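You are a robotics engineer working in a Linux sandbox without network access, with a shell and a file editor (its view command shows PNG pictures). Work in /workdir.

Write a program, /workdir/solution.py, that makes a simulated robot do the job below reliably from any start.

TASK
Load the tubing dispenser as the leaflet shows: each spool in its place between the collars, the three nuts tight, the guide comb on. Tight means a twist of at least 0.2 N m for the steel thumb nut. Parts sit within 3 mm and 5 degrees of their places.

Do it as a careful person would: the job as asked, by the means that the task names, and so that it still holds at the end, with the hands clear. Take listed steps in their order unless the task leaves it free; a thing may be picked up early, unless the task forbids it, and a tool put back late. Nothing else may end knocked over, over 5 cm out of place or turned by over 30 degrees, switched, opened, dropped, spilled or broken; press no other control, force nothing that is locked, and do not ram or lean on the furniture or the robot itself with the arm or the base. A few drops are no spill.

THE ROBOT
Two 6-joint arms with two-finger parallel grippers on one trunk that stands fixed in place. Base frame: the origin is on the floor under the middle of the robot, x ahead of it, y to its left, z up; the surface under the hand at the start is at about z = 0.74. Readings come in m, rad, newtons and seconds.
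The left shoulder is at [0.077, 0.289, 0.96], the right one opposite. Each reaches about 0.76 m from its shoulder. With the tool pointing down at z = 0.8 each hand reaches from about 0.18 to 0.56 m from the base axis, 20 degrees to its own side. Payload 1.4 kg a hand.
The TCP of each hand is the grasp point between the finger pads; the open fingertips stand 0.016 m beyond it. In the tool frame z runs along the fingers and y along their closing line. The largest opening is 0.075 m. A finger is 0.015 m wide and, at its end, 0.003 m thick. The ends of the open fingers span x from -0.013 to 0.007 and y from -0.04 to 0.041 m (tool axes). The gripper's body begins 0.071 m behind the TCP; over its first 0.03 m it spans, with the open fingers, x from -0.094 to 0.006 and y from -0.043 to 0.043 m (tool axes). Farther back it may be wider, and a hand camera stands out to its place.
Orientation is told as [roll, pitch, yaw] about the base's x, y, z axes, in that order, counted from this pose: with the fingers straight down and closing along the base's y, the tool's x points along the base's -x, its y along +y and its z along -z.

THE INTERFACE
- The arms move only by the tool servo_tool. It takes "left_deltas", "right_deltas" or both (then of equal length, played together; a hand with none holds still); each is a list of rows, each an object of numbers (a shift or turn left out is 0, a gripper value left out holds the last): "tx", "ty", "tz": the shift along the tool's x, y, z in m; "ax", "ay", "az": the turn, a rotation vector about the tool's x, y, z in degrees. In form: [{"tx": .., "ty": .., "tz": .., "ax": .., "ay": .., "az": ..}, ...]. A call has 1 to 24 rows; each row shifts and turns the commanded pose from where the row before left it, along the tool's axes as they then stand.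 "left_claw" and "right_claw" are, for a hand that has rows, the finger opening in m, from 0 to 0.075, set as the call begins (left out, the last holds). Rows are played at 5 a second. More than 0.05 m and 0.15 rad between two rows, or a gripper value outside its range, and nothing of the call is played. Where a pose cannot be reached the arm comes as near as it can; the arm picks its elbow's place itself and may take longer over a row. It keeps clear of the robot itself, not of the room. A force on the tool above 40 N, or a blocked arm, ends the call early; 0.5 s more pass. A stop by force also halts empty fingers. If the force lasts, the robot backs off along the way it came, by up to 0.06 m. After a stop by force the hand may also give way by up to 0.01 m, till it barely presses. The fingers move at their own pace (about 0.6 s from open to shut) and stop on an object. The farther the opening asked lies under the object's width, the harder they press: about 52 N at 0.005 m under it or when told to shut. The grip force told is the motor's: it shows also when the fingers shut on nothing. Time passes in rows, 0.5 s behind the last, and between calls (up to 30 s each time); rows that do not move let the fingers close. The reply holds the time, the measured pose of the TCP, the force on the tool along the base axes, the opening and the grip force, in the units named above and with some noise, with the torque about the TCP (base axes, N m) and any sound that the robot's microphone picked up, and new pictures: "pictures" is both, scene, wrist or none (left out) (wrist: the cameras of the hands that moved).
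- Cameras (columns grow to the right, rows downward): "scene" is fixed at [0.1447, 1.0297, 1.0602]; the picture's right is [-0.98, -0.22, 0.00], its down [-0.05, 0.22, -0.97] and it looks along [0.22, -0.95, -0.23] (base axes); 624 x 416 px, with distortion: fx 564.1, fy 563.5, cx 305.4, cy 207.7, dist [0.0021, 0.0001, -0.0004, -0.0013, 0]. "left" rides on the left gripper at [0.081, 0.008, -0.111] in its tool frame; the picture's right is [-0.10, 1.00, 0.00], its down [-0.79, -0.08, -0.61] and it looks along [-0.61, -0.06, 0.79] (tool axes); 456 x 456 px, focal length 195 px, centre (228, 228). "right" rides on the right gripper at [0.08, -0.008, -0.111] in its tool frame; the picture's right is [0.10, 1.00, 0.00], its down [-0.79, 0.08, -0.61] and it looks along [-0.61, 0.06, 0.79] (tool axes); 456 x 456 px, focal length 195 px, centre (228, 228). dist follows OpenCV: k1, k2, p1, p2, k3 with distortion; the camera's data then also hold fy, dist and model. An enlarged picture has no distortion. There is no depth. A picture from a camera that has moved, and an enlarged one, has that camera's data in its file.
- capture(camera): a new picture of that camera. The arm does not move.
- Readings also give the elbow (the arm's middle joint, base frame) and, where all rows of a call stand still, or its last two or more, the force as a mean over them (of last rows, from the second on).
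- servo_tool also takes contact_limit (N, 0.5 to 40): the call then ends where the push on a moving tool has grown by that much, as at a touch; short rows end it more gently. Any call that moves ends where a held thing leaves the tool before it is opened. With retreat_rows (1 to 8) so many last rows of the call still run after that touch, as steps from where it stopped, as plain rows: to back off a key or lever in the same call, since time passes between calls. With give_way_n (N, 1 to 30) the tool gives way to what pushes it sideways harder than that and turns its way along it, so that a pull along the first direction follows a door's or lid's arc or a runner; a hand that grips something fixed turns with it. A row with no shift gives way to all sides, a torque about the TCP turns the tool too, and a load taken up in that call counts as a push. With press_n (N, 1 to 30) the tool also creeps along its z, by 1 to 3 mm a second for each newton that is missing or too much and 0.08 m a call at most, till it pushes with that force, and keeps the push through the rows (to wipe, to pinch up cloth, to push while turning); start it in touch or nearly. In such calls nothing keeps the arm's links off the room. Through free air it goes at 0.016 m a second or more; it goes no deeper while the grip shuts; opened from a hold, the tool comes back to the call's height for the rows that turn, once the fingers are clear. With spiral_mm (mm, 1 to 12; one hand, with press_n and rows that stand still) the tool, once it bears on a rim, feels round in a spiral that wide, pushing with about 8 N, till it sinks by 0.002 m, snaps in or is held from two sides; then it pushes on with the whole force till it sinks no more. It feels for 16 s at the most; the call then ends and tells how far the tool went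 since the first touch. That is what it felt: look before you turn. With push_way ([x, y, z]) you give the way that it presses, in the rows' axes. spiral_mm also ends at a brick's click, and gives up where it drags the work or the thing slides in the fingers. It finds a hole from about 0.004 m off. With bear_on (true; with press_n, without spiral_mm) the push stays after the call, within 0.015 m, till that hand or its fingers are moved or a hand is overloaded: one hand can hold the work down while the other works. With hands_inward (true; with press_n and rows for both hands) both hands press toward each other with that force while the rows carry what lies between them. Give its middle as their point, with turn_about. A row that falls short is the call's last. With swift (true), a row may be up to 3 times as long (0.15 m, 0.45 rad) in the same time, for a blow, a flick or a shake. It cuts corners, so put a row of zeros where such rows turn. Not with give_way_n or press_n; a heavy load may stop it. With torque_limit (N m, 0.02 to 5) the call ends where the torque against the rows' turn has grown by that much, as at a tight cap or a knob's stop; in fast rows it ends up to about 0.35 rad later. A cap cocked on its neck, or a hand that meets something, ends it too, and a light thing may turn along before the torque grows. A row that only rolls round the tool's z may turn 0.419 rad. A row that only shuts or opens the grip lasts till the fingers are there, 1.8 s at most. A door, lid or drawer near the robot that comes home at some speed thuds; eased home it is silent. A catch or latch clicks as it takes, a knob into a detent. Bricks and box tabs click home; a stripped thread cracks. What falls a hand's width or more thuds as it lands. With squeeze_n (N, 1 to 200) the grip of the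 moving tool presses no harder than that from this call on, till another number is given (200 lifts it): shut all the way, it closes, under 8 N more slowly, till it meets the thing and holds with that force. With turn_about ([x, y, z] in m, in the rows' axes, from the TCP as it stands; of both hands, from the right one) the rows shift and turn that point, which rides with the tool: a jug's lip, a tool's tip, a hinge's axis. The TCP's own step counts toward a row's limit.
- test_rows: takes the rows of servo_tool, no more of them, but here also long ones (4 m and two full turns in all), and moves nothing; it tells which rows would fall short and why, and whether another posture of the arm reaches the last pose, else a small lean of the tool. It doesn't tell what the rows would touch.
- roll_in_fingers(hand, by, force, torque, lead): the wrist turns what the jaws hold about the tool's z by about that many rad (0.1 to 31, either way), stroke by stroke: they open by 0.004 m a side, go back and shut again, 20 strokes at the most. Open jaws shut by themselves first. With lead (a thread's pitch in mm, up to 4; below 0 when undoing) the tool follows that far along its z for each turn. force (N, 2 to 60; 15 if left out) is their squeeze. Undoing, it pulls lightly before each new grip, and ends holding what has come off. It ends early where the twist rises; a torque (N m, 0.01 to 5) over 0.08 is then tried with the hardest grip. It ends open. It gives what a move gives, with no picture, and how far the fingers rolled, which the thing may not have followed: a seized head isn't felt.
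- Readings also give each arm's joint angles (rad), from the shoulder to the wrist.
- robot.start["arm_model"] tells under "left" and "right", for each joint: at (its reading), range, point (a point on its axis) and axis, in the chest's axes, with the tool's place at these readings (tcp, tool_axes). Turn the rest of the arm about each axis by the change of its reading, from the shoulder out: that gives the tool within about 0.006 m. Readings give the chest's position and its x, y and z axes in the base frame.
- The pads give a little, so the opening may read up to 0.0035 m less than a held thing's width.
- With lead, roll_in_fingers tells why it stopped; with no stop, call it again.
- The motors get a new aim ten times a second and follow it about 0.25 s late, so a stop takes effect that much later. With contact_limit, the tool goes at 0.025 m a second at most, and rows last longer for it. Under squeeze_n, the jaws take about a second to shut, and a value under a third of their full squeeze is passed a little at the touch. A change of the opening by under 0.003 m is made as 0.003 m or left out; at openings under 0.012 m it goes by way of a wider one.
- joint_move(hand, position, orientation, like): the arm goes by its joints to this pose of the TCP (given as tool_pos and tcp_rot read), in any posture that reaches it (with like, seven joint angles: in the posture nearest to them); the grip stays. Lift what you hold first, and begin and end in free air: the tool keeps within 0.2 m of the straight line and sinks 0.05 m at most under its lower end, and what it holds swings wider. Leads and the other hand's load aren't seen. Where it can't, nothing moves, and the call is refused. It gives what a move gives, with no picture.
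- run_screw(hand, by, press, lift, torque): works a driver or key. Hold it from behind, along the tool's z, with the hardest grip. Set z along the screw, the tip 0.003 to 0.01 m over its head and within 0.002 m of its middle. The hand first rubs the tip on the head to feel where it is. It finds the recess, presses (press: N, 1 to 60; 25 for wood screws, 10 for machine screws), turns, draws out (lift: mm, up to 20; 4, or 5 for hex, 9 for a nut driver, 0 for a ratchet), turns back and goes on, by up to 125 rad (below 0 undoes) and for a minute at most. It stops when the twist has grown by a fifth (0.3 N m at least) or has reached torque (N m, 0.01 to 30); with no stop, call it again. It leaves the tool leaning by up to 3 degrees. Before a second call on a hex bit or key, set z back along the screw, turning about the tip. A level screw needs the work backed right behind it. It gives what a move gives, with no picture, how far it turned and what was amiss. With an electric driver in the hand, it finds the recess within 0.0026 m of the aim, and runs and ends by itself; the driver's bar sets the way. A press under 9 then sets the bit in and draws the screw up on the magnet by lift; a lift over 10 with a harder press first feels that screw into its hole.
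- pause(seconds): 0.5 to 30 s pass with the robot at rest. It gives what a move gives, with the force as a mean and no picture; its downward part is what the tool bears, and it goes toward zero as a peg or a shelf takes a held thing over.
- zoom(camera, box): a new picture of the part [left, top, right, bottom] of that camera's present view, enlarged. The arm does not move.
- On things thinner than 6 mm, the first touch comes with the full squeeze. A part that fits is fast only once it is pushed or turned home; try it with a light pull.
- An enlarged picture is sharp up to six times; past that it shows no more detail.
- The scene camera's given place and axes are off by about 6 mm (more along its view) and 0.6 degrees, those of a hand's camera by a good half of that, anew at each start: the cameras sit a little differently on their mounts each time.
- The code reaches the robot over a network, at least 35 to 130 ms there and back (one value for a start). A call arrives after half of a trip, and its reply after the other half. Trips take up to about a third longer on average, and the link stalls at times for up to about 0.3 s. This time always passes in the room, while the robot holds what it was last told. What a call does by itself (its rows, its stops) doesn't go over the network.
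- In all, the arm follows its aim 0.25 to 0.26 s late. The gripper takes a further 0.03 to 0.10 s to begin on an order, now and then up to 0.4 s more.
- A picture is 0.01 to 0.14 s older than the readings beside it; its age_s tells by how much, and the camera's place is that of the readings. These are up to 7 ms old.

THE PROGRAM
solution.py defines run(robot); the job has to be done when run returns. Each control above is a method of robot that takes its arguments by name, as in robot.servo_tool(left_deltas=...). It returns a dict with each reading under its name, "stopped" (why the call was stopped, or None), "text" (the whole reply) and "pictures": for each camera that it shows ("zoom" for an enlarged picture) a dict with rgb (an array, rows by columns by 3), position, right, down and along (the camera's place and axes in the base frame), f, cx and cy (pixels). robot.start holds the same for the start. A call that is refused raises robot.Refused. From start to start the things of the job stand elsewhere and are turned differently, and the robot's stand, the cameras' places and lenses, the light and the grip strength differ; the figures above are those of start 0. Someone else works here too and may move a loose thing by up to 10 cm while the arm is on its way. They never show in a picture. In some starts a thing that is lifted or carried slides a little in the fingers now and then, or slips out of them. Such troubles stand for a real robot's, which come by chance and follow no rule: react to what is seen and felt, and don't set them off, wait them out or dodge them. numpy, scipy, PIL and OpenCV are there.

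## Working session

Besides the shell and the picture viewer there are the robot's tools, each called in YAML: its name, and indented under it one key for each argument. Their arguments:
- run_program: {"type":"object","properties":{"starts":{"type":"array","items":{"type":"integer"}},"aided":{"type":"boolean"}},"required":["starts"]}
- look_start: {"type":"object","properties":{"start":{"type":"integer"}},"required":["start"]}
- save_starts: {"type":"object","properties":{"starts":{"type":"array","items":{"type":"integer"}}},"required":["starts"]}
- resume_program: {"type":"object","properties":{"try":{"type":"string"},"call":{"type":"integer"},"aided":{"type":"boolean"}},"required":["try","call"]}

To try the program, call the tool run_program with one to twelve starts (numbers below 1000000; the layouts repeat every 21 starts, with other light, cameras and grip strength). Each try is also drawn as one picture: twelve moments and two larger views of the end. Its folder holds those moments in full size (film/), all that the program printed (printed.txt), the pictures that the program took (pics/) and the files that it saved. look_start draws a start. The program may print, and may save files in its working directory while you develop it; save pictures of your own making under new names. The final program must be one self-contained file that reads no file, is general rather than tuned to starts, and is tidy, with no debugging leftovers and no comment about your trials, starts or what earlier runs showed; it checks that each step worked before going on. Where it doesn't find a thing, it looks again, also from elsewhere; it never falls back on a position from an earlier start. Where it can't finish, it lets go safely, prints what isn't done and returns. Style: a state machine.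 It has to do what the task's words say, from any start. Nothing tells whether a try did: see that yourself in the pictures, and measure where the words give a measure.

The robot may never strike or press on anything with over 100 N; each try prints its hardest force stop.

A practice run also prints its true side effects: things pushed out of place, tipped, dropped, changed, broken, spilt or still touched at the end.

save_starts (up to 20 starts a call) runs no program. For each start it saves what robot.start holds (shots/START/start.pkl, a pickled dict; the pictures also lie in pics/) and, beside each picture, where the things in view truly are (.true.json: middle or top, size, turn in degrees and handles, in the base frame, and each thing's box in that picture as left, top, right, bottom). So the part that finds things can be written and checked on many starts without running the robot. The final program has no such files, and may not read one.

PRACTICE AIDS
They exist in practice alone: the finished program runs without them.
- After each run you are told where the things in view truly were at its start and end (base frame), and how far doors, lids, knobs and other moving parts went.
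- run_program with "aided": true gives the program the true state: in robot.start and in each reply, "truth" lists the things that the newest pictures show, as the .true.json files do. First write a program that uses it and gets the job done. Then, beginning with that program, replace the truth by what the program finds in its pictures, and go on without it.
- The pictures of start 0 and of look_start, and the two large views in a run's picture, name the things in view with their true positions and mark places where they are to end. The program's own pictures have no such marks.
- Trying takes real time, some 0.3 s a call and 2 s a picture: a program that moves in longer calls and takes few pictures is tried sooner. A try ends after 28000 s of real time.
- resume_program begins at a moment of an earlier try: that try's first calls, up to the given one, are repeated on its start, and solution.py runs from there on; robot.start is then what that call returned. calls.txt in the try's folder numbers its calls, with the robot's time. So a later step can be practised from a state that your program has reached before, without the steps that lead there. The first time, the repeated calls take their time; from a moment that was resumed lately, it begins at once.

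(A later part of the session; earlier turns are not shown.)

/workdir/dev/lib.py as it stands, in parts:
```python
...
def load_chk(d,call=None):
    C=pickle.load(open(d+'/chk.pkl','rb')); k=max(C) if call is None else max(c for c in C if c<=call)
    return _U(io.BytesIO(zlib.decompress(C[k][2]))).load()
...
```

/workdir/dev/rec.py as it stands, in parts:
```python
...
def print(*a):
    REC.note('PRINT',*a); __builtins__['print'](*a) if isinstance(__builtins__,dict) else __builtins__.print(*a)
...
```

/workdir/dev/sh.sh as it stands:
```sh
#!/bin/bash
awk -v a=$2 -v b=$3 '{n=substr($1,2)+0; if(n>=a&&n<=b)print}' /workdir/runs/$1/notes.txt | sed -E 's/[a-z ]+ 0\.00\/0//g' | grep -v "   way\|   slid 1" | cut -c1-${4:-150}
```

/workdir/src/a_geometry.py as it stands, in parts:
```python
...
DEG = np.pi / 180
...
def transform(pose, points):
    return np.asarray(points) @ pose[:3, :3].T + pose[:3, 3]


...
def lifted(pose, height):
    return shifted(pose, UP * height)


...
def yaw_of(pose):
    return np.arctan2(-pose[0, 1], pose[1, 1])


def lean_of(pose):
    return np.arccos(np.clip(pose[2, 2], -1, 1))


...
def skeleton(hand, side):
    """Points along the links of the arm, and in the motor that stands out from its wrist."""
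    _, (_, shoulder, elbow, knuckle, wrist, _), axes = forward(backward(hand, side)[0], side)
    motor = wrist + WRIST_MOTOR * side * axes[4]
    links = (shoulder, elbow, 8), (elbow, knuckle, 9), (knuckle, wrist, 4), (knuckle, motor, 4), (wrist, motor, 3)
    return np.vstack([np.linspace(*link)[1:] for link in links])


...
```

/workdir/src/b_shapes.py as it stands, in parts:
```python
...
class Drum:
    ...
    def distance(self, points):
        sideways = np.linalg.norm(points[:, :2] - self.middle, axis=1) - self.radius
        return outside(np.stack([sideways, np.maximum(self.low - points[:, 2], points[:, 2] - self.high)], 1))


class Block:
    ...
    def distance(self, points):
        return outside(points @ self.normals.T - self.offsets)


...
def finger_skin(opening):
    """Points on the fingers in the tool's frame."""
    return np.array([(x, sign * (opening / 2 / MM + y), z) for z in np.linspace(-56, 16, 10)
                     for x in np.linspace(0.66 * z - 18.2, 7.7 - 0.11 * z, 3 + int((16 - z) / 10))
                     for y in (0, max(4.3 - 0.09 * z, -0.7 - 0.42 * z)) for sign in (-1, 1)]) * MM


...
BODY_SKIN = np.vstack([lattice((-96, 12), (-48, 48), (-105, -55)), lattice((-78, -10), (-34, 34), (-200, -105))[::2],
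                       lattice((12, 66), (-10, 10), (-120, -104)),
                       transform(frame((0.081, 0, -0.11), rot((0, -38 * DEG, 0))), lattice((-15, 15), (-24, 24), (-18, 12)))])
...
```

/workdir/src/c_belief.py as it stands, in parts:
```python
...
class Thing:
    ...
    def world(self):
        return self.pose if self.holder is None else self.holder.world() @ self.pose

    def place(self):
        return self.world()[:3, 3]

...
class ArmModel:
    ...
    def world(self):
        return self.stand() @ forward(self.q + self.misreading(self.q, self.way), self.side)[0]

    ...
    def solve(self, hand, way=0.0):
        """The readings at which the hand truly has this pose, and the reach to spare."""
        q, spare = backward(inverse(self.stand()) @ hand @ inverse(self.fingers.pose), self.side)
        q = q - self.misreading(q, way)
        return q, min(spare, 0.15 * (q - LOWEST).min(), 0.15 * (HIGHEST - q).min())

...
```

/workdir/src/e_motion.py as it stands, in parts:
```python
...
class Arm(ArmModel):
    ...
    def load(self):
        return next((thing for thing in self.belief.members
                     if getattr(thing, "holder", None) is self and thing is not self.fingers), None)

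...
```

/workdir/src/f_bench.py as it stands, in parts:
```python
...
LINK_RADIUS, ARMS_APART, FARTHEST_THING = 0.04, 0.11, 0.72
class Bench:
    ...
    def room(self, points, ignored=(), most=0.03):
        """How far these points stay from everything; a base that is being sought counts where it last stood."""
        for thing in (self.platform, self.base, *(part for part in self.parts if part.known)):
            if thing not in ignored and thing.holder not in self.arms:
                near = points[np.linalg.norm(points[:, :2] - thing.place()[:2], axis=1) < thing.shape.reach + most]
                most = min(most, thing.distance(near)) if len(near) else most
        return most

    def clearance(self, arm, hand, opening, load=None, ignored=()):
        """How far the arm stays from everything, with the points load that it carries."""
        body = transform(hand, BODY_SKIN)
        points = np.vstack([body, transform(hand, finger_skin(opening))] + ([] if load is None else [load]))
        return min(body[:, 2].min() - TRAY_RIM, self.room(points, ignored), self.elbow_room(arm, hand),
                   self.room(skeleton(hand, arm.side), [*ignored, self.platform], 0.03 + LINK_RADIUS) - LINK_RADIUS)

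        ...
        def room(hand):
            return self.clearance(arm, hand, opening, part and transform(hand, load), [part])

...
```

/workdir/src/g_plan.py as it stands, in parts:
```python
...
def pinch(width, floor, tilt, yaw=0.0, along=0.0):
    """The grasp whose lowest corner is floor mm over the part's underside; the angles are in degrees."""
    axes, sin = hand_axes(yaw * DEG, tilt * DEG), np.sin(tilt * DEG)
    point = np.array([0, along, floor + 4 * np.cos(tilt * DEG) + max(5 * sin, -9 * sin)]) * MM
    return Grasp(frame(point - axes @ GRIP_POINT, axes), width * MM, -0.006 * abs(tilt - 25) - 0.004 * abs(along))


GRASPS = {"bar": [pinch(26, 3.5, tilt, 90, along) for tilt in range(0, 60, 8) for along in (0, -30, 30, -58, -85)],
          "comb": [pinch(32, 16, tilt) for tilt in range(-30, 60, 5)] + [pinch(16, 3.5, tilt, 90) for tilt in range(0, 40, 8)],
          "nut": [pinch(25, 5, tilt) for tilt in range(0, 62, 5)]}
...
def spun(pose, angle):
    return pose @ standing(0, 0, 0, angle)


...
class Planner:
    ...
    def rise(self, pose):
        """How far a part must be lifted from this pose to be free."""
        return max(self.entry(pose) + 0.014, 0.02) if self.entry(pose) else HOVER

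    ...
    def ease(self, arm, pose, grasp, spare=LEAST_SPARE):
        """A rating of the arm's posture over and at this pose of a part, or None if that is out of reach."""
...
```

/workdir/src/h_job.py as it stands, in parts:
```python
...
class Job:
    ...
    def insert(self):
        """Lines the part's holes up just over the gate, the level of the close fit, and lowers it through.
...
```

View /workdir/runs/043_start102/film.png

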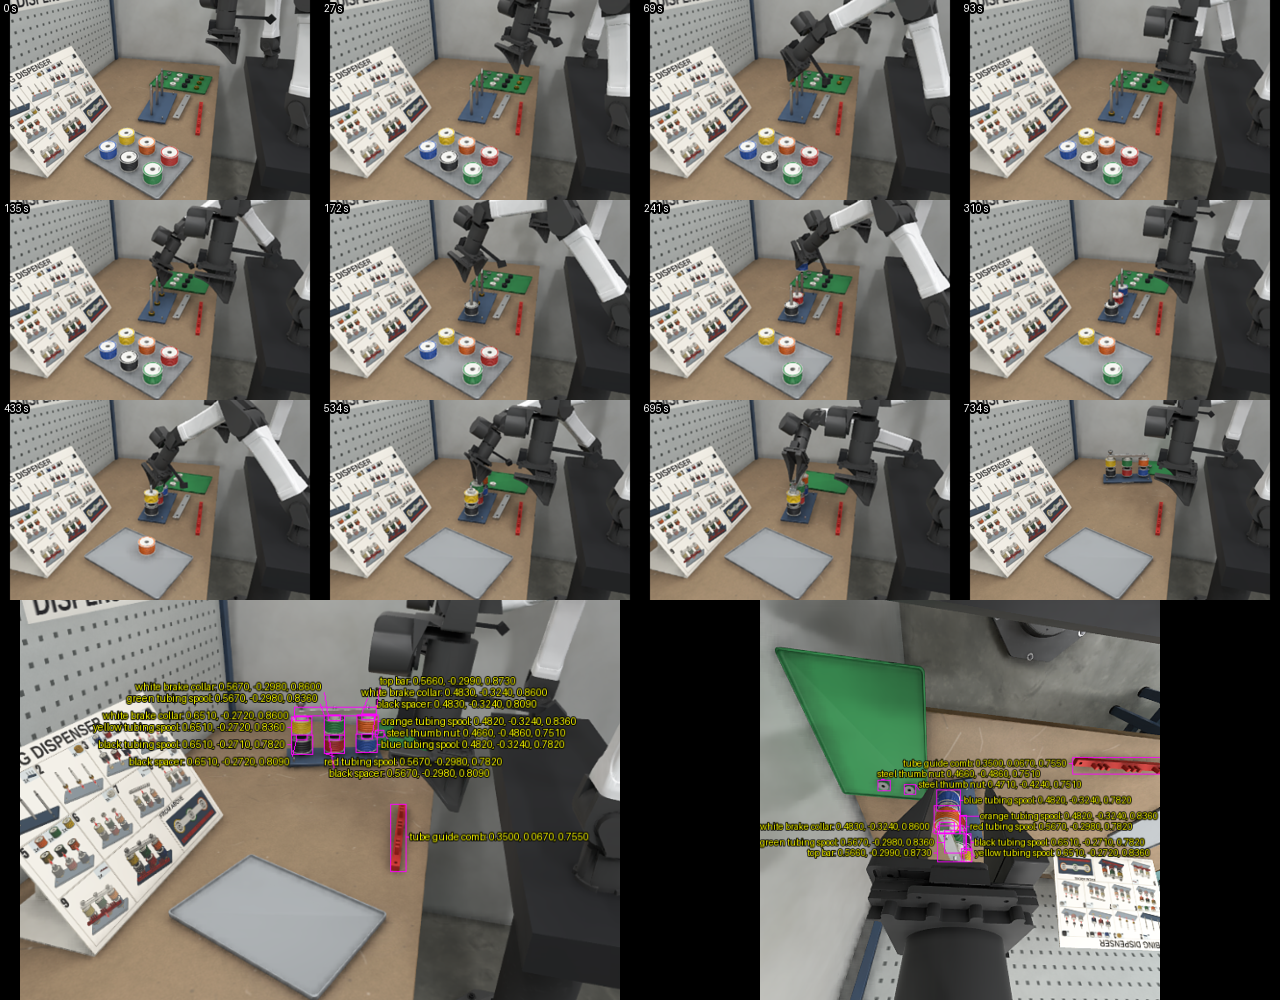

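```bash
cd /workdir; dev/sh.sh 043_start102 384 410; echo; grep -h "pulled" runs/04[3]_*/notes.txt runs/03[4-7]_*/notes.txt | awk '{print $3,$4}' | python3 -c "
import sys,numpy as np
a=np.array([l.split() for l in sys.stdin],float)
print(len(a))
h,e=np.histogram(a[:,1],np.arange(-1,12,0.5))
for x,y in zip(e,h): print(x,y)
"; grep -H "pulled" runs/04[3]_*/notes.txt runs/03[4-7]_*/notes.txt | awk '$4>2.5' | cut -c1-150
```

```text
[384]    fit bar 0.94/121 | 
[384]    confirm bar [94.4]
[384] == choose 16
[384] == approach 16 nut right tilt 50 merit 0.84 seat  lean 0 0.00
[387]    fit nut 0.86/61 | 
[387]    confirm nut [86.5]
[389]    fit nut 0.84/63 | 
[389]    confirm nut [83.7]
[390]    land [-0.3  0. ] high [0.1]
[390] == pick 16
[393]    fit nut 0.85/49 | 
[393]    confirm nut [85.3]
[393] == carry 16
[395]    fit base 0.75/104 spool 0.73/93 spool 0.42/19 spool 1.00/36 white collar 0.77/13 white collar 0.69/15 bar 0.82/101 | 
[395]    confirm base [76.9]
[395] == insert 16
[396]    fit nut 0.99/49 | 
[396]    confirm nut [98.5]
[397]    land [-1.4 -3.5] high [3.4]
[399]    land [0.5 1.3] high [-0.8]
[401]    land [-0.2  0.5] high [-4.4]
[403]    land [1.9 0. ] high [0.9]
[405]    land [-0.1  1.2] high [-0.8]
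[405] == start_nut 16
[406]    sunk -0.14 [0.1 0.3] [-1.3, -0.9, -0.2]
[408]    pulled 0.04 4.89 [-2.5, -3.2, -1.3]
[409] == insert 16
[410]    fit nut 0.94/49 | base 0.26/24 spool 0.18/39 white 0.23/13
[410]    confirm nut [94.4]

271
-1.0 0
-0.5 3
0.0 52
0.5 110
1.0 45
1.5 23
2.0 18
2.5 7
3.0 3
3.5 1
4.0 0
4.5 1
5.0 1
5.5 1
6.0 1
6.5 0
7.0 0
7.5 1
8.0 3
8.5 1
9.0 0
9.5 0
10.0 0
10.5 0
11.0 0
runs/043_start102/notes.txt:[408]    pulled 0.04 4.89 [-2.5, -3.2, -1.3]
runs/043_start103/notes.txt:[386]    pulled -1.70 2.63 [1.8, -1.0, -7.4]
runs/043_start103/notes.txt:[387]    pulled -1.70 3.06 [5.3, 4.0, -6.2]
runs/043_start105/notes.txt:[414]    pulled 0.37 8.08 [0.0, 0.0, -1.8]
runs/043_start105/notes.txt:[424]    pulled 0.12 8.77 [0.0, 0.4, -1.3]
runs/043_start107/notes.txt:[439]    pulled -1.42 2.87 [1.8, -1.0, -6.7]
runs/035_start58/notes.txt:[534]    pulled 0.20 3.94 [-1.1, -1.4, -1.6]
runs/036_start72/notes.txt:[468]    pulled -1.31 2.60 [0.4, -1.1, -8.1]
runs/036_start72/notes.txt:[469]    pulled -1.31 2.88 [1.2, -1.9, -7.8]
runs/036_start72/notes.txt:[491]    pulled -0.36 8.39 [-2.2, -3.7, -1.0]
runs/036_start77/notes.txt:[375]    pulled -0.06 7.80 [-3.4, -3.2, -1.5]
runs/036_start79/notes.txt:[551]    pulled 0.03 5.42 [-3.2, -1.9, -1.1]
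runs/037_start100/notes.txt:[567]    pulled -1.48 3.14 [5.5, 1.5, -7.0]
runs/037_start100/notes.txt:[568]    pulled -1.48 3.32 [0.9, -1.9, -7.5]
runs/037_start86/notes.txt:[459]    pulled -1.03 2.56 [1.3, 1.2, -6.4]
runs/037_start87/notes.txt:[392]    pulled 0.81 8.10 [0.6, -0.3, -1.1]
runs/037_start87/notes.txt:[431]    pulled -0.48 6.28 [-1.2, -0.8, -1.2]
runs/037_start87/notes.txt:[471]    pulled -0.13 5.79 [-1.2, -2.6, -1.2]
runs/037_start97/notes.txt:[358]    pulled -2.51 2.52 [0.3, -0.9, -7.3]
```

```bash
cd /workdir; cat dev/lib.py | head -60; cat > tmp/p1.py <<'EOF'
import pickle,sys,numpy as np
np.set_printoptions(precision=1,suppress=True,linewidth=200)
run,a,b=sys.argv[1],int(sys.argv[2]),int(sys.argv[3]); side=sys.argv[4] if len(sys.argv)>4 else 'right'
log,notes=pickle.load(open(f'runs/{run}/log.pkl','rb'))
for i in range(a,b+1):
    n,kw,r=log[i]
    if n=='servo_tool':
        rows=kw.get(side+'_deltas')
        print(i,len(rows or []),np.array(r[side+'_tool_pos'])*1000,np.degrees(r[side+'_tcp_rot']),r[side+'_force'],r[side+'_moment'],r[side+'_opening'],r['stopped'])
    else:
        t=r.get('truth') or []
        print(i,n,[(x['name'],np.array(x['centre'])*1000,x.get('tilt'),x.get('yaw')) for x in t if 'nut' in x['name'] or 'bar' in x['name'] or 'base' in x['name']])
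EOF
python3 tmp/p1.py 043_start102 395 428
```

```text
import glob, sys, pickle, time
import numpy as np, cv2
np.set_printoptions(precision=2,suppress=True,linewidth=220)
for _f in sorted(glob.glob('/workdir/src/*.py')): exec(compile(open(_f).read(),_f,'exec'),globals())
def draw(view,k=2):
    im=cv2.resize(view.rgb,None,fx=k,fy=k,interpolation=cv2.INTER_CUBIC)
    if hasattr(view,'last'):
        e,h=view.last
        for (u,v),w in zip(e.pixels,h): cv2.circle(im,(int((u+.5)*k),int((v+.5)*k)),1,(0,255,0) if w>0.4 else (255,0,0),-1)
    return im
def save(name,ims,cols=2):
    ims=list(ims)
    while len(ims)%cols: ims.append(np.zeros_like(ims[0]))
    cv2.imwrite(name,np.vstack([np.hstack(ims[i:i+cols]) for i in range(0,len(ims),cols)])[...,::-1])
def kind_of(name):
    for k,v in (('brass','brass collar'),('spacer','spacer'),('white','white collar'),('spool','spool'),('nut','nut'),('bar','bar'),('comb','comb')):
        if k in name: return v
from PIL import Image
import os
def load_log(d):
    log,notes=pickle.load(open(d+'/log.pkl','rb'))
    fs=sorted(glob.glob(d+'/pics/*.png'),key=lambda f:int(os.path.basename(f).split('_')[0]))
    for i,(n,kw,r) in enumerate(log):
        if isinstance(r,dict):
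            for k,p in r.get('pictures',{}).items():
                f=next((f for f in fs if f.endswith('_'+k+'.png')),None); p['file']=f
                if f: fs.remove(f)
    return log,notes
def with_rgb(p):
    p=dict(p); p['rgb']=np.array(Image.open(p['file']).convert('RGB')); return p
import io, zlib
class _U(pickle.Unpickler):
    def persistent_load(s,p): return None if p=='robot' else SHAPES[p[6:]] if p.startswith('shape:') else globals()[p[6:]]
def load_chk(d,call=None):
    C=pickle.load(open(d+'/chk.pkl','rb')); k=max(C) if call is None else max(c for c in C if c<=call)
    return _U(io.BytesIO(zlib.decompress(C[k][2]))).load()
Thing.fallen=False; Shape.underside=[]
395 zoom [('top bar', array([540.,  19., 873.]), 0, -90.0)]
396 zoom [('top bar', array([540.,  19., 873.]), 0, -90.0)]
397 3 [536.2 114.1 932.5] [ -5.8 -54.4  83.7] [-3.6, -2.1, -0.9] [0.0, -0.05, -0.01] 0.0248 None
398 3 [536.2 109.4 936.5] [ -4.6 -53.3  82.1] [-4.3, -1.8, -2.1] [0.03, -0.03, -0.02] 0.0248 None
399 3 [535.2 109.  929.6] [ -5.  -53.5  82.6] [3.6, 3.0, 0.1] [-0.03, 0.03, -0.02] 0.0248 None
400 4 [533.5 112.  946.7] [ -5.2 -54.   83. ] [-4.9, -2.8, -1.4] [0.02, -0.02, 0.0] 0.0248 None
401 4 [533.9 112.  924. ] [ -4.8 -53.4  82.7] [-0.7, -1.8, 2.9] [-0.14, -0.02, 0.02] 0.0245 None
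402 4 [533.2 113.3 944. ] [ -5.6 -53.6  83.3] [-2.5, -1.6, -2.2] [0.02, -0.05, 0.0] 0.0245 None
403 4 [533.6 110.3 931.2] [ -4.5 -53.7  82.3] [6.2, 4.6, 0.5] [-0.03, 0.05, -0.04] 0.0245 None
404 3 [536.4 109.3 940.1] [ -5.2 -53.5  82.6] [-6.4, -5.3, -2.1] [0.08, -0.02, -0.03] 0.0245 None
405 4 [535.3 109.5 929.4] [ -5.2 -53.5  82.8] [4.5, 2.8, 0.5] [-0.02, 0.03, 0.01] 0.0245 None
406 4 [535.2 110.6 926.2] [ -5.5 -54.   83.3] [-1.3, -0.9, -0.2] [-0.03, 0.05, 0.02] 0.0245 None
407 11 [525.2 126.1 926.5] [  9.3 -53.8  -8.8] [-4.4, -7.5, -2.2] [0.05, -0.01, 0.05] 0.0245 None
408 4 [525.1 125.3 931.3] [  8.8 -53.9  -8.5] [-2.5, -3.2, -1.3] [0.04, -0.02, -0.02] 0.0245 None
409 12 [536.1 110.4 941.8] [ -5.  -53.8  82.6] [-7.1, -4.9, -2.4] [0.0, -0.05, -0.04] 0.0245 None
410 zoom [('top bar', array([537.,  19., 873.]), 0, -89.0)]
411 4 [529.6 116.3 930.7] [ -4.6 -52.3  83.1] [1.1, -0.7, 0.3] [-0.02, 0.01, -0.01] 0.0245 None
412 3 [531.3 113.2 939.2] [ -4.4 -52.2  83.1] [-4.1, -3.1, -0.8] [0.01, 0.01, -0.04] 0.0245 None
413 4 [532.6 110.5 927.2] [ -3.7 -52.   81.8] [3.9, 3.0, -0.3] [0.04, 0.03, -0.01] 0.0245 None
414 4 [532.8 114.1 945.8] [ -5.4 -52.7  83.6] [-3.5, -2.3, -0.4] [0.04, -0.03, 0.05] 0.0245 None
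415 4 [532.5 111.8 924.1] [ -3.  -51.7  81.5] [-0.6, -0.6, 3.4] [-0.01, -0.26, 0.01] 0.0245 None
416 4 [531.2 110.7 927.4] [ -3.4 -51.   81.5] [-0.8, 1.7, -6.9] [0.1, -0.19, -0.02] 0.0241 None
417 3 [532.  111.3 926.3] [ -3.6 -51.3  81.6] [3.4, 3.0, -0.2] [-0.16, -0.07, -0.02] 0.0241 None
418 4 [531.4 111.2 927.7] [ -3.6 -51.   81.5] [4.3, 4.2, -6.2] [0.01, -0.19, 0.0] 0.0241 None
419 3 [531.8 111.6 924.5] [ -3.3 -50.8  81.4] [-6.8, -3.2, -1.7] [-0.06, -0.43, 0.01] 0.0241 None
420 4 [531.8 111.1 927.7] [ -3.6 -50.9  81.7] [2.2, 1.9, -5.8] [0.0, -0.07, 0.02] 0.0241 None
421 3 [532.1 111.6 924.7] [ -3.1 -50.9  81.4] [-6.3, -3.7, -1.2] [-0.21, -0.44, 0.04] 0.0241 None
422 4 [531.9 111.1 927.2] [ -3.6 -51.1  81.8] [4.6, 4.1, -2.6] [-0.07, -0.04, 0.01] 0.0241 None
423 3 [533.  112.  924.7] [ -3.  -50.7  81.3] [-8.1, -6.0, -2.4] [0.01, -0.39, 0.04] 0.0241 None
424 4 [532.1 111.2 927.2] [ -3.5 -51.1  81.8] [5.7, 4.4, -3.1] [-0.1, 0.01, 0.03] 0.0241 None
425 4 [533.1 111.9 924.7] [ -2.8 -50.7  81.3] [-7.9, -5.7, -2.5] [0.0, -0.39, 0.03] 0.0241 None
426 zoom [('top bar', array([536.,  19., 873.]), 0, -88.0)]
427 3 [530.4 114.2 926.5] [ -3.3 -50.7  81.5] [5.8, 3.9, 0.2] [-0.02, 0.04, 0.05] 0.0241 None
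428 4 [533.5 112.7 925.9] [ -3.1 -50.   81.5] [-3.1, 0.1, -4.9] [0.09, -0.07, -0.02] 0.0241 None
```

```bash
cd /workdir; n=$(grep -n "== choose 19" runs/043_start112/notes.txt | tail -n 8 | head -1); echo $n; grep -n "Step 20" runs/043_start112/notes.txt; dev/sh.sh 043_start112 560 720 130 | grep -v "stroke\|land \|twists\|gauge\| at \[" | head -120
```

```text
708:[526] == choose 19
759:[587] PRINT Step 20: the comb or its place is out of reach.
766:[589] PRINT Step 20: the comb or its place is out of reach.
805:[623] PRINT Step 20: no comb is to be found.
812:[625] PRINT Step 20: the comb or its place is out of reach.
851:[659] PRINT Step 20: no comb is to be found.
[576] == tighten 19
[584] == leave_nut 19
[586]    fit base 0.96/167 spool 0.61/130 spool 0.72/192 spool 0.72/205 spool 0.64/121 spool 0.79/169 spool 0.75/154 white collar 
[586]    confirm base [95.9]
[587]    fit nut 0.95/61 | 
[587]    confirm nut [95.1]
[587] == choose 19
[587] PRINT Step 20: the comb or its place is out of reach.
[587] == recover 19
[587] == search 19
[589]    fit base 0.95/181 | 
[589]    fit comb 0.76/314 | 
[589] == choose 19
[589] PRINT Step 20: the comb or its place is out of reach.
[589] == recover 19
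[589] == search 19
[591]    fit base 0.92/184 | white 0.20/19
[593]    fit base 1.00/22 | 
[595]    fit  | 
[598]    fit base 0.71/153 | spool 0.39/18 spool 0.36/162 white 0.30/23 white 0.18/9 nut 0.00/1
[600]    fit base 0.64/25 | white 0.00/3
[602]    fit  | 
[605]    fit base 0.95/177 | 
[607]    fit base 0.84/71 | spool 0.00/1
[609]    fit  | 
[611]    fit base 0.69/106 | spool 0.37/13
[613]    fit base 0.86/183 | 
[615]    fit base 0.70/181 | spool 0.39/134 spool 0.35/120 spool 0.41/145 white 0.32/27 white 0.18/23
[615]    fit comb 0.36/253 | 
[617]    fit base 0.74/174 | spool 0.40/87 white 0.31/25
[619]    fit  | 
[621]    fit base 0.48/95 | 
[623]    fit base 0.27/115 | white 0.16/11 white 0.26/33 bar 0.18/76 nut 0.00/2 nut 0.26/61
[623] == choose 19
[623] PRINT Step 20: no comb is to be found.
[623] == recover 19
[623] == search 19
[625]    fit base 0.92/184 | 
[625]    fit comb 0.73/314 | 
[625] == choose 19
[625] PRINT Step 20: the comb or its place is out of reach.
[625] == recover 19
[625] == search 19
[627]    fit base 0.94/183 | 
[629]    fit base 1.00/21 | 
[631]    fit  | 
[634]    fit base 0.67/146 | spool 0.10/19 spool 0.41/180 spool 0.30/164 white 0.40/24 white 0.07/9
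[636]    fit base 0.66/23 | 
[638]    fit  | 
[641]    fit base 0.92/184 | 
[643]    fit base 0.86/69 | 
[645]    fit  | 
[647]    fit base 0.66/106 | 
[649]    fit base 0.91/183 | 
[651]    fit base 0.72/181 | spool 0.41/209 spool 0.36/121 spool 0.39/145 white 0.34/25 white 0.34/27 white 0.25/23
[651]    fit comb 0.39/255 | 
[653]    fit base 0.76/174 | 
[655]    fit  | 
[657]    fit base 0.64/95 | 
[659]    fit base 0.31/116 | white 0.15/13 bar 0.37/76 nut 0.14/7
[659] == choose 19
[659] PRINT Step 20: no comb is to be found.
[659] == recover 19
[659] == search 19
[661]    fit base 0.94/182 | white 0.36/21
[661]    fit comb 0.72/314 | 
[661] == choose 19
[663]    fit base 0.94/182 | white 0.32/21
[665]    fit base 0.94/178 | 
[667]    fit  | 
[669]    fit base 0.65/107 | 
[672]    fit base 0.81/148 | spool 0.03/18 spool 0.38/180 spool 0.29/163 white 0.13/10 comb 0.27/315
[674]    fit base 0.84/181 | spool 0.31/179 spool 0.41/121 spool 0.30/145 white 0.17/24
[676]    fit  | 
[678]    fit base 0.46/95 | 
[678] == approach 19 comb left tilt 10 merit 0.01 aside [36. 40.] lean 0 0.00
[681]    fit comb 0.70/273 | 
[681]    confirm comb [69.7]
[685] == pick 19
[687] == carry 19
[687] == set_aside 19
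[690]    fit comb 0.70/284 | 
[690]    confirm comb [70.4]
[694]    fit comb 0.64/312 | 
[694]    confirm comb [64.1]
[694] == choose 19
[694] == approach 19 comb left tilt 40 merit 0.40 seat  lean 0 0.00
[697]    fit comb 0.82/281 | 
[697]    confirm comb [81.7]
[699]    fit comb 0.74/281 | 
[699]    confirm comb [73.7]
[700] == pick 19
[703]    fit comb 0.60/268 | 
[703]    confirm comb [60.2]
[703] == carry 19
[706]    crept
[708]    fit base 0.63/160 brass collar 0.33/9 brass collar 0.00/7 spool 0.56/89 spool 0.44/40 spool 0.51/67 spacer 0.50/4 spacer 
[708]    confirm base [63.2]
[708] == insert 19
[709]    fit comb 0.68/268 | brass 0.22/9 brass 0.00/7 space 0.25/8 spool 0.21/93
[709]    confirm comb [68.3]
[711]    sunk -10.19 [-0.4  0.2 -0.5  0.2] [-0.5, -0.7, 1.5]
[712]    low 0.00 0.94 [0.1, 0.2, 0.2]
[712] == release 19
[714] == check 19
[715]    fit comb 0.71/279 | brass 0.18/8 brass 0.25/3 space 0.25/8 space 0.29/10
[715]    confirm comb [70.8]
[715] == choose 20
[715] == finish 20
[716] PRINT The dispenser is loaded.
```

```bash
cd /workdir; cat > tmp/q3.py <<'EOF'
import sys; sys.path.insert(0,'/workdir/dev')
from lib import *
class R:
    def note(s,*a): pass
REC=R()
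job=load_chk('runs/'+sys.argv[1],int(sys.argv[2]))
P,B=job.planner,job.bench
comb=[p for p in B.parts if p.kind=='comb'][0]
seat=job.seat(); print(seat[:3,3],yaw_of(seat)/DEG,comb.place(),yaw_of(comb.world())/DEG)
for arm in B.arms:
  for g in GRASPS['comb']:
    for turn in (0,np.pi):
        pose=spun(seat,turn); hand=pose@g.hand
        sp=[arm.solve(h)[1] for h in (hand,lifted(hand,P.rise(pose)))]
        if min(sp)<-0.02: continue
        cl=[B.clearance(arm,lifted(hand,h),g.opening,ignored=[comb]) for h in np.linspace(0,P.rise(pose),4)]
        body=B.room(transform(hand,BODY_SKIN),[comb]); fing=B.room(transform(hand,finger_skin(g.opening)),[comb]); link=B.room(skeleton(hand,arm.side),[comb,B.platform],0.1)-LINK_RADIUS
        if min(cl)>-0.006: print(arm.name,'w',g.width,'tilt %.0f'%(180-lean_of(g.hand)/DEG),turn>0,'spare',np.array(sp)*1000,'clear',np.array(cl)*1000,'body %.1f fing %.1f link %.1f'%(body*1000,fing*1000,link*1000),P.ease(arm,pose,g))
EOF
python3 tmp/q3.py 043_start112 589; python3 tmp/q3.py 043_start112 694
```

```text
[ 0.33 -0.05  0.75] -1.866006760317905 [0.2  0.01 0.74] -0.7300927709907833
right w 0.032 tilt 30 True spare [-11.44 -11.67] clear [16.78 18.63 18.63 18.63] body 18.3 fing 16.8 link 60.0 None
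right w 0.032 tilt 25 True spare [-13.58 -13.79] clear [12.23 20.22 23.79 23.28] body 12.2 fing 16.8 link 60.0 None
right w 0.032 tilt 20 True spare [-16.36 -16.56] clear [ 7.28 15.68 24.08 23.42] body 7.3 fing 16.7 link 60.0 None
right w 0.032 tilt 15 True spare [-19.71 -19.9 ] clear [ 2.33 10.73 19.13 23.6 ] body 2.3 fing 16.7 link 60.0 None
right w 0.032 tilt 10 False spare [128.66 116.7 ] clear [-5.56 -5.75 -5.71 -4.35] body -5.6 fing -0.2 link 27.1 0.7282416837590983
right w 0.032 tilt 15 False spare [143.64 131.31] clear [-5.18 -5.87 -5.38 -1.31] body -5.2 fing 0.8 link 33.3 0.7417700989840674
right w 0.032 tilt 20 False spare [158.51 145.8 ] clear [-4.62 -5.77 -2.51 -3.98] body -4.6 fing 5.7 link 40.8 0.7551612772958517
right w 0.032 tilt 25 False spare [165.6  160.29] clear [-5.77 -3.18 -4.51 -0.65] body -5.8 fing 10.9 link 49.6 0.7684957692769838
right w 0.032 tilt 30 False spare [154.39 158.52] clear [-3.17 -4.62 -0.08  4.53] body -3.2 fing 16.1 link 59.2 0.7218864414947864
right w 0.032 tilt 35 False spare [143.88 147.72] clear [-1.16 -0.44  4.7   4.8 ] body -1.2 fing 16.6 link 60.0 0.6754878410003584
right w 0.032 tilt 40 False spare [134.08 137.53] clear [1.45 1.45 1.45 1.45] body 1.5 fing 16.6 link 60.0 0.6295086752093925
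right w 0.032 tilt 45 False spare [125.01 127.96] clear [-0.67 -0.67 -0.67 -0.67] body -0.7 fing 16.6 link 60.0 0.5842290990954851
right w 0.032 tilt 50 False spare [116.69 119.04] clear [-1.01 -1.28 -1.55 -1.55] body -1.0 fing 16.6 link 60.0 0.5400255840291435
right w 0.032 tilt 55 False spare [107.57 107.69] clear [-2.72 -2.72 -2.72 -2.72] body -2.7 fing 16.6 link 60.0 0.4974077445392399
left w 0.032 tilt 30 True spare [1.4  1.29] clear [16.78 18.63 18.63 18.63] body 18.3 fing 16.8 link 60.0 None
left w 0.032 tilt 25 True spare [-0.26 -0.36] clear [12.23 20.22 23.79 23.28] body 12.2 fing 16.8 link 60.0 None
left w 0.032 tilt 20 True spare [-2.56 -2.65] clear [ 7.28 15.68 24.08 23.42] body 7.3 fing 16.7 link 60.0 None
left w 0.032 tilt 15 True spare [-5.42 -5.5 ] clear [ 2.33 10.73 19.13 23.6 ] body 2.3 fing 16.7 link 60.0 None
left w 0.032 tilt 10 True spare [-8.8  -8.88] clear [-0.08  5.78 13.58 21.83] body -0.1 fing 16.7 link 60.0 None
left w 0.032 tilt 5 True spare [-12.66 -12.74] clear [-0.86  6.14 12.41 19.61] body -0.9 fing 16.6 link 55.0 None
left w 0.032 tilt 0 True spare [-16.98 -17.05] clear [-4.5   2.89 11.29 15.6 ] body -4.5 fing 16.6 link 44.8 None
left w 0.032 tilt 10 False spare [87.98 83.35] clear [-5.56 -5.75 -5.71 -4.35] body -5.6 fing -0.2 link 27.1 0.7174085016080243
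left w 0.032 tilt 15 False spare [102.72  97.91] clear [-5.18 -5.87 -5.38 -1.31] body -5.2 fing 0.8 link 33.8 0.7303421936066596
left w 0.032 tilt 20 False spare [117.17 112.29] clear [-4.62 -5.77 -2.51 -3.98] body -4.6 fing 5.7 link 41.5 0.7432689616573548
left w 0.032 tilt 25 False spare [131.27 126.4 ] clear [-5.77 -3.18 -4.51 -0.65] body -5.8 fing 10.9 link 50.4 0.7562755051520169
left w 0.032 tilt 30 False spare [144.93 140.19] clear [-3.17 -4.62 -0.08  4.53] body -3.2 fing 16.1 link 60.0 0.7094798340327926
left w 0.032 tilt 35 False spare [158.08 153.59] clear [-1.16 -0.44  4.7   4.8 ] body -1.2 fing 16.6 link 60.0 0.6630402651090095
left w 0.032 tilt 40 False spare [148.39 148.42] clear [1.45 1.45 1.45 1.45] body 1.5 fing 16.6 link 60.0 0.6171679226077561
left w 0.032 tilt 45 False spare [136.37 136.41] clear [-0.67 -0.67 -0.67 -0.67] body -0.7 fing 16.6 link 60.0 0.5721448166125334
left w 0.032 tilt 50 False spare [124.26 124.3 ] clear [-1.01 -1.28 -1.55 -1.55] body -1.0 fing 16.6 link 60.0 0.5283508777091204
left w 0.032 tilt 55 False spare [112.15 112.2 ] clear [-2.72 -2.72 -2.72 -2.72] body -2.7 fing 16.6 link 60.0 0.48630531644644653
[ 0.33 -0.05  0.75] -2.027476626881499 [0.36 0.4  0.74] 80.31337421329603
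right w 0.032 tilt 30 True spare [-11.11 -11.33] clear [16.78 18.93 18.93 18.93] body 18.6 fing 16.8 link 60.0 None
right w 0.032 tilt 25 True spare [-13.24 -13.45] clear [12.19 20.18 24.1  23.28] body 12.2 fing 16.8 link 60.0 None
right w 0.032 tilt 20 True spare [-16.01 -16.22] clear [ 7.23 15.63 24.03 23.42] body 7.2 fing 16.7 link 60.0 None
right w 0.032 tilt 15 True spare [-19.35 -19.54] clear [ 2.27 10.67 19.07 23.61] body 2.3 fing 16.7 link 60.0 None
right w 0.032 tilt 10 False spare [128.78 116.84] clear [-5.57 -5.73 -5.68 -4.32] body -5.6 fing -0.2 link 27.0 0.7280728319685809
right w 0.032 tilt 15 False spare [143.77 131.46] clear [-5.19 -5.86 -5.39 -1.36] body -5.2 fing 0.8 link 33.3 0.7415840142167653
right w 0.032 tilt 20 False spare [158.63 145.95] clear [-4.62 -5.75 -2.52 -4.02] body -4.6 fing 5.7 link 40.8 0.7549599402356512
right w 0.032 tilt 25 False spare [166.08 160.44] clear [-5.77 -3.22 -4.55 -0.65] body -5.8 fing 10.9 link 49.6 0.7682810793340055
right w 0.032 tilt 30 False spare [154.87 158.99] clear [-3.14 -4.66 -0.12  4.49] body -3.1 fing 16.1 link 59.2 0.7216601268518691
right w 0.032 tilt 35 False spare [144.37 148.19] clear [-1.13 -0.49  4.67  5.17] body -1.1 fing 16.6 link 60.0 0.6752513363931774
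right w 0.032 tilt 40 False spare [134.58 138.01] clear [1.83 1.83 1.83 1.83] body 1.8 fing 16.6 link 60.0 0.6292629658531919
right w 0.032 tilt 45 False spare [125.52 128.46] clear [-0.3 -0.3 -0.3 -0.3] body -0.3 fing 16.6 link 60.0 0.5839745338690672
right w 0.032 tilt 50 False spare [117.2  119.54] clear [-0.64 -0.91 -1.18 -1.18] body -0.6 fing 16.6 link 60.0 0.5397616701010247
right w 0.032 tilt 55 False spare [107.81 107.93] clear [-2.35 -2.35 -2.35 -2.35] body -2.3 fing 16.6 link 60.0 0.4971329550773515
left w 0.032 tilt 30 True spare [0.99 0.89] clear [16.78 18.93 18.93 18.93] body 18.6 fing 16.8 link 60.0 None
left w 0.032 tilt 25 True spare [-0.65 -0.75] clear [12.19 20.18 24.1  23.28] body 12.2 fing 16.8 link 60.0 None
left w 0.032 tilt 20 True spare [-2.93 -3.02] clear [ 7.23 15.63 24.03 23.42] body 7.2 fing 16.7 link 60.0 None
left w 0.032 tilt 15 True spare [-5.78 -5.87] clear [ 2.27 10.67 19.07 23.61] body 2.3 fing 16.7 link 60.0 None
left w 0.032 tilt 10 True spare [-9.15 -9.23] clear [-0.12  5.75 13.54 21.79] body -0.1 fing 16.7 link 60.0 None
left w 0.032 tilt 5 True spare [-13.   -13.08] clear [-0.9   6.1  12.38 19.59] body -0.9 fing 16.6 link 54.9 None
left w 0.032 tilt 0 True spare [-17.32 -17.39] clear [-4.46  2.84 11.24 15.6 ] body -4.5 fing 16.6 link 44.8 None
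left w 0.032 tilt 10 False spare [88.62 83.97] clear [-5.57 -5.73 -5.68 -4.32] body -5.6 fing -0.2 link 27.0 0.7174967210019122
left w 0.032 tilt 15 False spare [103.4   98.57] clear [-5.19 -5.86 -5.39 -1.36] body -5.2 fing 0.8 link 33.7 0.7304667145947568
left w 0.032 tilt 20 False spare [117.9  112.99] clear [-4.62 -5.75 -2.52 -4.02] body -4.6 fing 5.7 link 41.4 0.7434307891803503
left w 0.032 tilt 25 False spare [132.04 127.15] clear [-5.77 -3.22 -4.55 -0.65] body -5.8 fing 10.9 link 50.3 0.7564762030441544
left w 0.032 tilt 30 False spare [145.75 140.98] clear [-3.14 -4.66 -0.12  4.49] body -3.1 fing 16.1 link 60.0 0.7097216144806452
left w 0.032 tilt 35 False spare [158.94 154.43] clear [-1.13 -0.49  4.67  5.17] body -1.1 fing 16.6 link 60.0 0.6633261005476976
left w 0.032 tilt 40 False spare [148.3  148.34] clear [1.83 1.83 1.83 1.83] body 1.8 fing 16.6 link 60.0 0.6175016657412707
left w 0.032 tilt 45 False spare [136.3  136.34] clear [-0.3 -0.3 -0.3 -0.3] body -0.3 fing 16.6 link 60.0 0.5725312886390455
left w 0.032 tilt 50 False spare [124.21 124.26] clear [-0.64 -0.91 -1.18 -1.18] body -0.6 fing 16.6 link 60.0 0.5287958295536322
left w 0.032 tilt 55 False spare [112.13 112.18] clear [-2.35 -2.35 -2.35 -2.35] body -2.3 fing 16.6 link 60.0 0.48681504769770906
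```

```bash
cd /workdir; grep -n "Step 4" -B12 -A14 runs/043_start107/notes.txt | sed -E 's/[a-z ]+ 0\.00\/0//g' | cut -c1-140; for s in 105 110 111; do echo $s; grep "== approach" runs/043_start$s/notes.txt | grep -v "seat" | cut -c1-120; grep -c "== insert" runs/043_start$s/notes.txt;  done; for s in 101 102 103 105 106 107 108 109 110 111 112 113; do echo $s $(grep -c "land " runs/043_start$s/notes.txt) $(grep -c "== insert" runs/043_start$s/notes.txt) $(grep -c "== run_down" runs/043_start$s/notes.txt) $(grep "twists" runs/043_start$s/notes.txt | wc -l); done
```

```text
122-[68] == insert 2
123-[69]    fit brass collar 0.93/110 | 
124-[69]    confirm brass collar [93.5]
125-[69]    slid 1 [0.2 0. ]
126-[70]    land [-0.3  0.1] high [1.2]
127-[71]    sunk -10.82 [0.8 0.4] [-2.9, -0.5, 0.2]
128-[72]    low 49.50 50.95 [0.2, 0.6, 0.5]
129-[72] == release 2
130-[74] == check 2
131-[75]    fit brass collar 0.93/100 | 
132-[75]    confirm brass collar [93.1]
133-[75] == choose 3
134:[75] PRINT Step 4: no black spool is to be found.
135-[75] == recover 3
136-[76] == search 3
137-[76] == choose 3
138-[76]    way (0, 21, 1) 0.02
139-[76] == approach 3 spool left tilt 25 merit 1.02 seat  lean 0 0.00
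140-[77]    way (0, 1) 0.02
141-[78]    way (0, 1) 0.02
142-[80]    fit spool 0.88/293 | 
143-[80]    confirm spool [87.8]
144-[82]    fit spool 0.91/286 | 
145-[82]    confirm spool [91.1]
146-[83]    land [ 0.4 -0.2] high [-0.6]
147-[83] == pick 3
148-[86]    fit spool 0.86/269 | 
105
[194] == approach 7 spacer right tilt 20 merit 1.19 right [50. -4.] lean 0 -1.36
[684] == approach 19 comb right tilt 10 merit -0.98 aside [48. -6.] lean 0 0.00
24
110
32
111
[196] == approach 7 spacer left tilt 51 merit -0.55 right [34.3 29.8] lean 25 1.86
[403] == approach 16 nut right tilt 35 merit 0.86 aside [36. -6.] lean 0 0.00
[719] == approach 19 comb right tilt 24 merit 0.63 aside [34.  4.] lean 0 -3.97
20
101 77 24 6 3
102 85 22 0 0
103 61 22 7 4
105 76 24 6 3
106 60 20 6 3
107 74 23 6 3
108 68 24 7 4
109 63 20 6 3
110 118 32 6 3
111 79 20 7 3
112 55 20 6 3
113 64 20 7 3
```

```bash
cd /workdir; cat > tmp/q4.py <<'EOF'
import sys; sys.path.insert(0,'/workdir/dev')
from lib import *
class R:
    def note(s,*a): pass
REC=R()
job=load_chk('runs/'+sys.argv[1],int(sys.argv[2]))
P,B=job.planner,job.bench
comb=[p for p in B.parts if p.kind=='comb'][0]
seat=job.seat(); arm=B.arms[1]
for floor in (16,19,22):
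  for tilt in (30,32.5,35,36,37.5,39,40,42.5,45):
        g=pinch(32,floor,tilt)
        hand=seat@g.hand
        cl=[min(t.distance(transform(lifted(hand,h),BODY_SKIN)) for h in np.linspace(0,P.rise(seat),4)) for t in (B.platform,)]
        o=min(B.room(transform(lifted(hand,h),BODY_SKIN),[comb,B.platform]) for h in np.linspace(0,P.rise(seat),4))
        print(floor,tilt,'platform %.1f other %.1f'%(cl[0]*1000,o*1000))
EOF
python3 tmp/q4.py 043_start112 589; grep -h "approach 19 comb" runs/0{36,37,43}_*/notes.txt | cut -c1-90
```

```text
16 30 platform 9.3 other -4.6
16 32.5 platform 6.9 other -3.8
16 35 platform 4.8 other -1.2
16 36 platform 4.0 other -1.1
16 37.5 platform 3.0 other 1.7
16 39 platform 2.0 other 4.5
16 40 platform 1.5 other 6.5
16 42.5 platform 0.2 other 11.4
16 45 platform -0.7 other 16.4
19 30 platform 9.3 other -4.5
19 32.5 platform 6.9 other -2.2
19 35 platform 4.8 other -2.9
19 36 platform 4.0 other -1.1
19 37.5 platform 3.0 other 1.7
19 39 platform 2.0 other 4.5
19 40 platform 1.5 other 6.5
19 42.5 platform 0.2 other 11.4
19 45 platform -0.7 other 16.4
22 30 platform 9.3 other -3.0
22 32.5 platform 6.9 other -4.8
22 35 platform 4.8 other -2.8
22 36 platform 4.0 other -1.1
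22 37.5 platform 3.0 other 1.7
22 39 platform 2.0 other 4.5
22 40 platform 1.5 other 6.5
22 42.5 platform 0.2 other 11.5
22 45 platform -0.7 other 16.6
[614] == approach 19 comb right tilt 10 merit 0.11 aside [52. -6.] lean 0 0.00
[632] == approach 19 comb left tilt 40 merit 0.71 seat  lean 0 0.00
[678] == approach 19 comb left tilt 5 merit 0.15 aside [46. 26.] lean 0 0.00
[695] == approach 19 comb left tilt 40 merit 0.65 seat  lean 0 0.00
[623] == approach 19 comb right tilt 40 merit 0.66 seat  lean 0 0.00
[667] == approach 19 comb left tilt 0 merit 0.48 aside [34. 18.] lean 0 0.00
[683] == approach 19 comb left tilt 40 merit 0.91 seat  lean 0 0.00
[724] == approach 19 comb left tilt 25 merit 0.60 aside [36.  4.] lean 0 0.00
[740] == approach 19 comb left tilt 40 merit 0.92 seat  lean 0 0.00
[654] == approach 19 comb left tilt 5 merit 0.46 aside [34.  4.] lean 0 0.00
[670] == approach 19 comb left tilt 40 merit 0.87 seat  lean 0 0.00
[666] == approach 19 comb left tilt 40 merit 0.68 seat  lean 0 0.00
[786] == approach 19 comb left tilt 40 merit 0.84 seat  lean 0 0.00
[605] == approach 19 comb left tilt 5 merit 0.51 aside [34.  2.] lean 0 0.00
[621] == approach 19 comb left tilt 40 merit 0.84 seat  lean 0 0.00
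[628] == approach 19 comb left tilt 40 merit 0.77 seat  lean 0 0.00
[766] == approach 19 comb left tilt 5 merit 0.59 aside [34. 10.] lean 0 0.00
[782] == approach 19 comb left tilt 40 merit 0.94 seat  lean 0 0.00
[704] == approach 19 comb right tilt 40 merit 0.83 seat  lean 0 0.00
[689] == approach 19 comb left tilt 10 merit 0.41 aside [34.  0.] lean 0 0.00
[706] == approach 19 comb left tilt 40 merit 0.79 seat  lean 0 0.00
[629] == approach 19 comb left tilt 0 merit 0.46 aside [32. 14.] lean 0 0.00
[645] == approach 19 comb left tilt 40 merit 0.81 seat  lean 0 0.00
[731] == approach 19 comb left tilt 0 merit 0.59 aside [32.  6.] lean 0 0.00
[760] == approach 19 comb left tilt 15 merit 0.46 aside [30.  6.] lean 0 0.00
[776] == approach 19 comb left tilt 40 merit 0.84 seat  lean 0 0.00
[655] == approach 19 comb left tilt 10 merit 0.04 aside [44. 40.] lean 0 0.00
[672] == approach 19 comb left tilt 40 merit 0.42 seat  lean 0 0.00
[751] == approach 19 comb right tilt 40 merit 0.81 seat  lean 0 0.00
[683] == approach 19 comb right tilt 10 merit 0.33 aside [ 34. -18.] lean 0 0.00
[700] == approach 19 comb right tilt 40 merit 0.76 seat  lean 0 0.00
[713] == approach 19 comb left tilt 40 merit 0.78 seat  lean 0 0.00
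[726] == approach 19 comb left tilt 20 merit 0.55 aside [36.  0.] lean 0 0.00
[742] == approach 19 comb left tilt 40 merit 0.86 seat  lean 0 0.00
[786] == approach 19 comb right tilt 5 merit 0.46 aside [34. -2.] lean 0 0.00
[815] == approach 19 comb right tilt 40 merit 0.82 seat  lean 0 0.00
[619] == approach 19 comb left tilt 5 merit 0.55 aside [34.  8.] lean 0 0.00
[635] == approach 19 comb left tilt 40 merit 0.87 seat  lean 0 0.00
[634] == approach 19 comb right tilt 10 merit 0.00 aside [42. -6.] lean 0 0.00
[644] == approach 19 comb right tilt 24 merit 0.54 aside [34.  6.] lean 0 -3.97
[661] == approach 19 comb left tilt 40 merit 0.84 seat  lean 0 0.00
[633] == approach 19 comb right tilt 24 merit 0.66 aside [34. 10.] lean 0 -3.97
[650] == approach 19 comb left tilt 40 merit 0.94 seat  lean 0 0.00
[684] == approach 19 comb right tilt 10 merit -0.98 aside [48. -6.] lean 0 0.00
[720] == approach 19 comb right tilt 30 merit -0.58 seat  lean 0 0.00
[603] == approach 19 comb left tilt 24 merit 0.48 aside [58. 20.] lean 0 -3.97
[620] == approach 19 comb left tilt 40 merit 0.85 seat  lean 0 0.00
[671] == approach 19 comb right tilt 40 merit 0.82 seat  lean 0 0.00
[640] == approach 19 comb right tilt 16 merit 0.62 aside [32. -2.] lean 0 -2.35
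[657] == approach 19 comb left tilt 40 merit 0.92 seat  lean 0 0.00
[614] == approach 19 comb left tilt 24 merit 0.50 aside [34. 20.] lean 0 -3.97
[630] == approach 19 comb right tilt 40 merit 0.80 seat  lean 0 0.00
[755] == approach 19 comb right tilt 40 merit 0.67 seat  lean 0 0.00
[719] == approach 19 comb right tilt 24 merit 0.63 aside [34.  4.] lean 0 -3.97
[736] == approach 19 comb left tilt 40 merit 0.92 seat  lean 0 0.00
[678] == approach 19 comb left tilt 10 merit 0.01 aside [36. 40.] lean 0 0.00
[694] == approach 19 comb left tilt 40 merit 0.40 seat  lean 0 0.00
[622] == approach 19 comb right tilt 40 merit 0.81 seat  lean 0 0.00
```

```bash
cd /workdir; grep "== insert" runs/043_start110/notes.txt | awk '{print $4}' | uniq -c | tr '\n' ';'; echo; grep "sunk\|== insert\|pulled\|== approach" runs/043_start110/notes.txt | awk '/== approach 1[5-9]/{p=1} p' | cut -c1-120 | head -70
```

```text
      1 0;      3 1;      1 2;      1 3;      1 4;      2 5;      5 6;      4 7;      1 8;      2 9;      1 10;      1 11;      1 12;      1 13;      1 14;      1 15;      1 16;      1 17;      1 18;      2 19;
[458] == approach 15 bar right tilt 48 merit 0.14 seat  lean 0 -66.25
[474] == insert 15
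[487]    sunk -14.05 [0.2 0.7 0.6 0.6] [0.8, 1.2, -1.7]
[491] == approach 16 nut right tilt 50 merit 0.78 seat  lean 0 0.00
[502] == insert 16
[509]    sunk -1.12 [0.  0.7] [-0.1, 0.0, 2.6]
[511]    pulled -1.38 1.94 [1.7, -0.6, -7.3]
[512]    pulled -1.38 2.06 [1.2, -0.3, -7.0]
[517] == approach 17 nut right tilt 45 merit 1.04 seat  lean 0 0.00
[528] == insert 17
[533]    sunk -0.62 [-0.1  0.8] [4.4, 0.8, 0.1]
[535]    pulled -1.35 0.65 [-2.4, -3.7, -3.7]
[536]    pulled -1.35 0.43 [-4.4, -7.2, -4.5]
[541] == approach 18 nut right tilt 35 merit 1.13 seat  lean 0 0.00
[554] == insert 18
[557]    sunk -0.95 [0.6 0.3] [5.0, 1.0, 2.1]
[559]    pulled -1.13 1.02 [0.2, -0.6, -6.8]
[560]    pulled -1.13 1.54 [0.4, -1.7, -8.0]
[755] == approach 19 comb right tilt 40 merit 0.67 seat  lean 0 0.00
[766] == insert 19
[769]    sunk 1.37 [-3.8 -2.2 -3.1 -2.2] [-1.2, 0.0, 3.6]
[770] == insert 19
[779]    sunk -9.79 [-0.3  0.4  0.3  0.4] [0.9, -0.5, 0.6]
```

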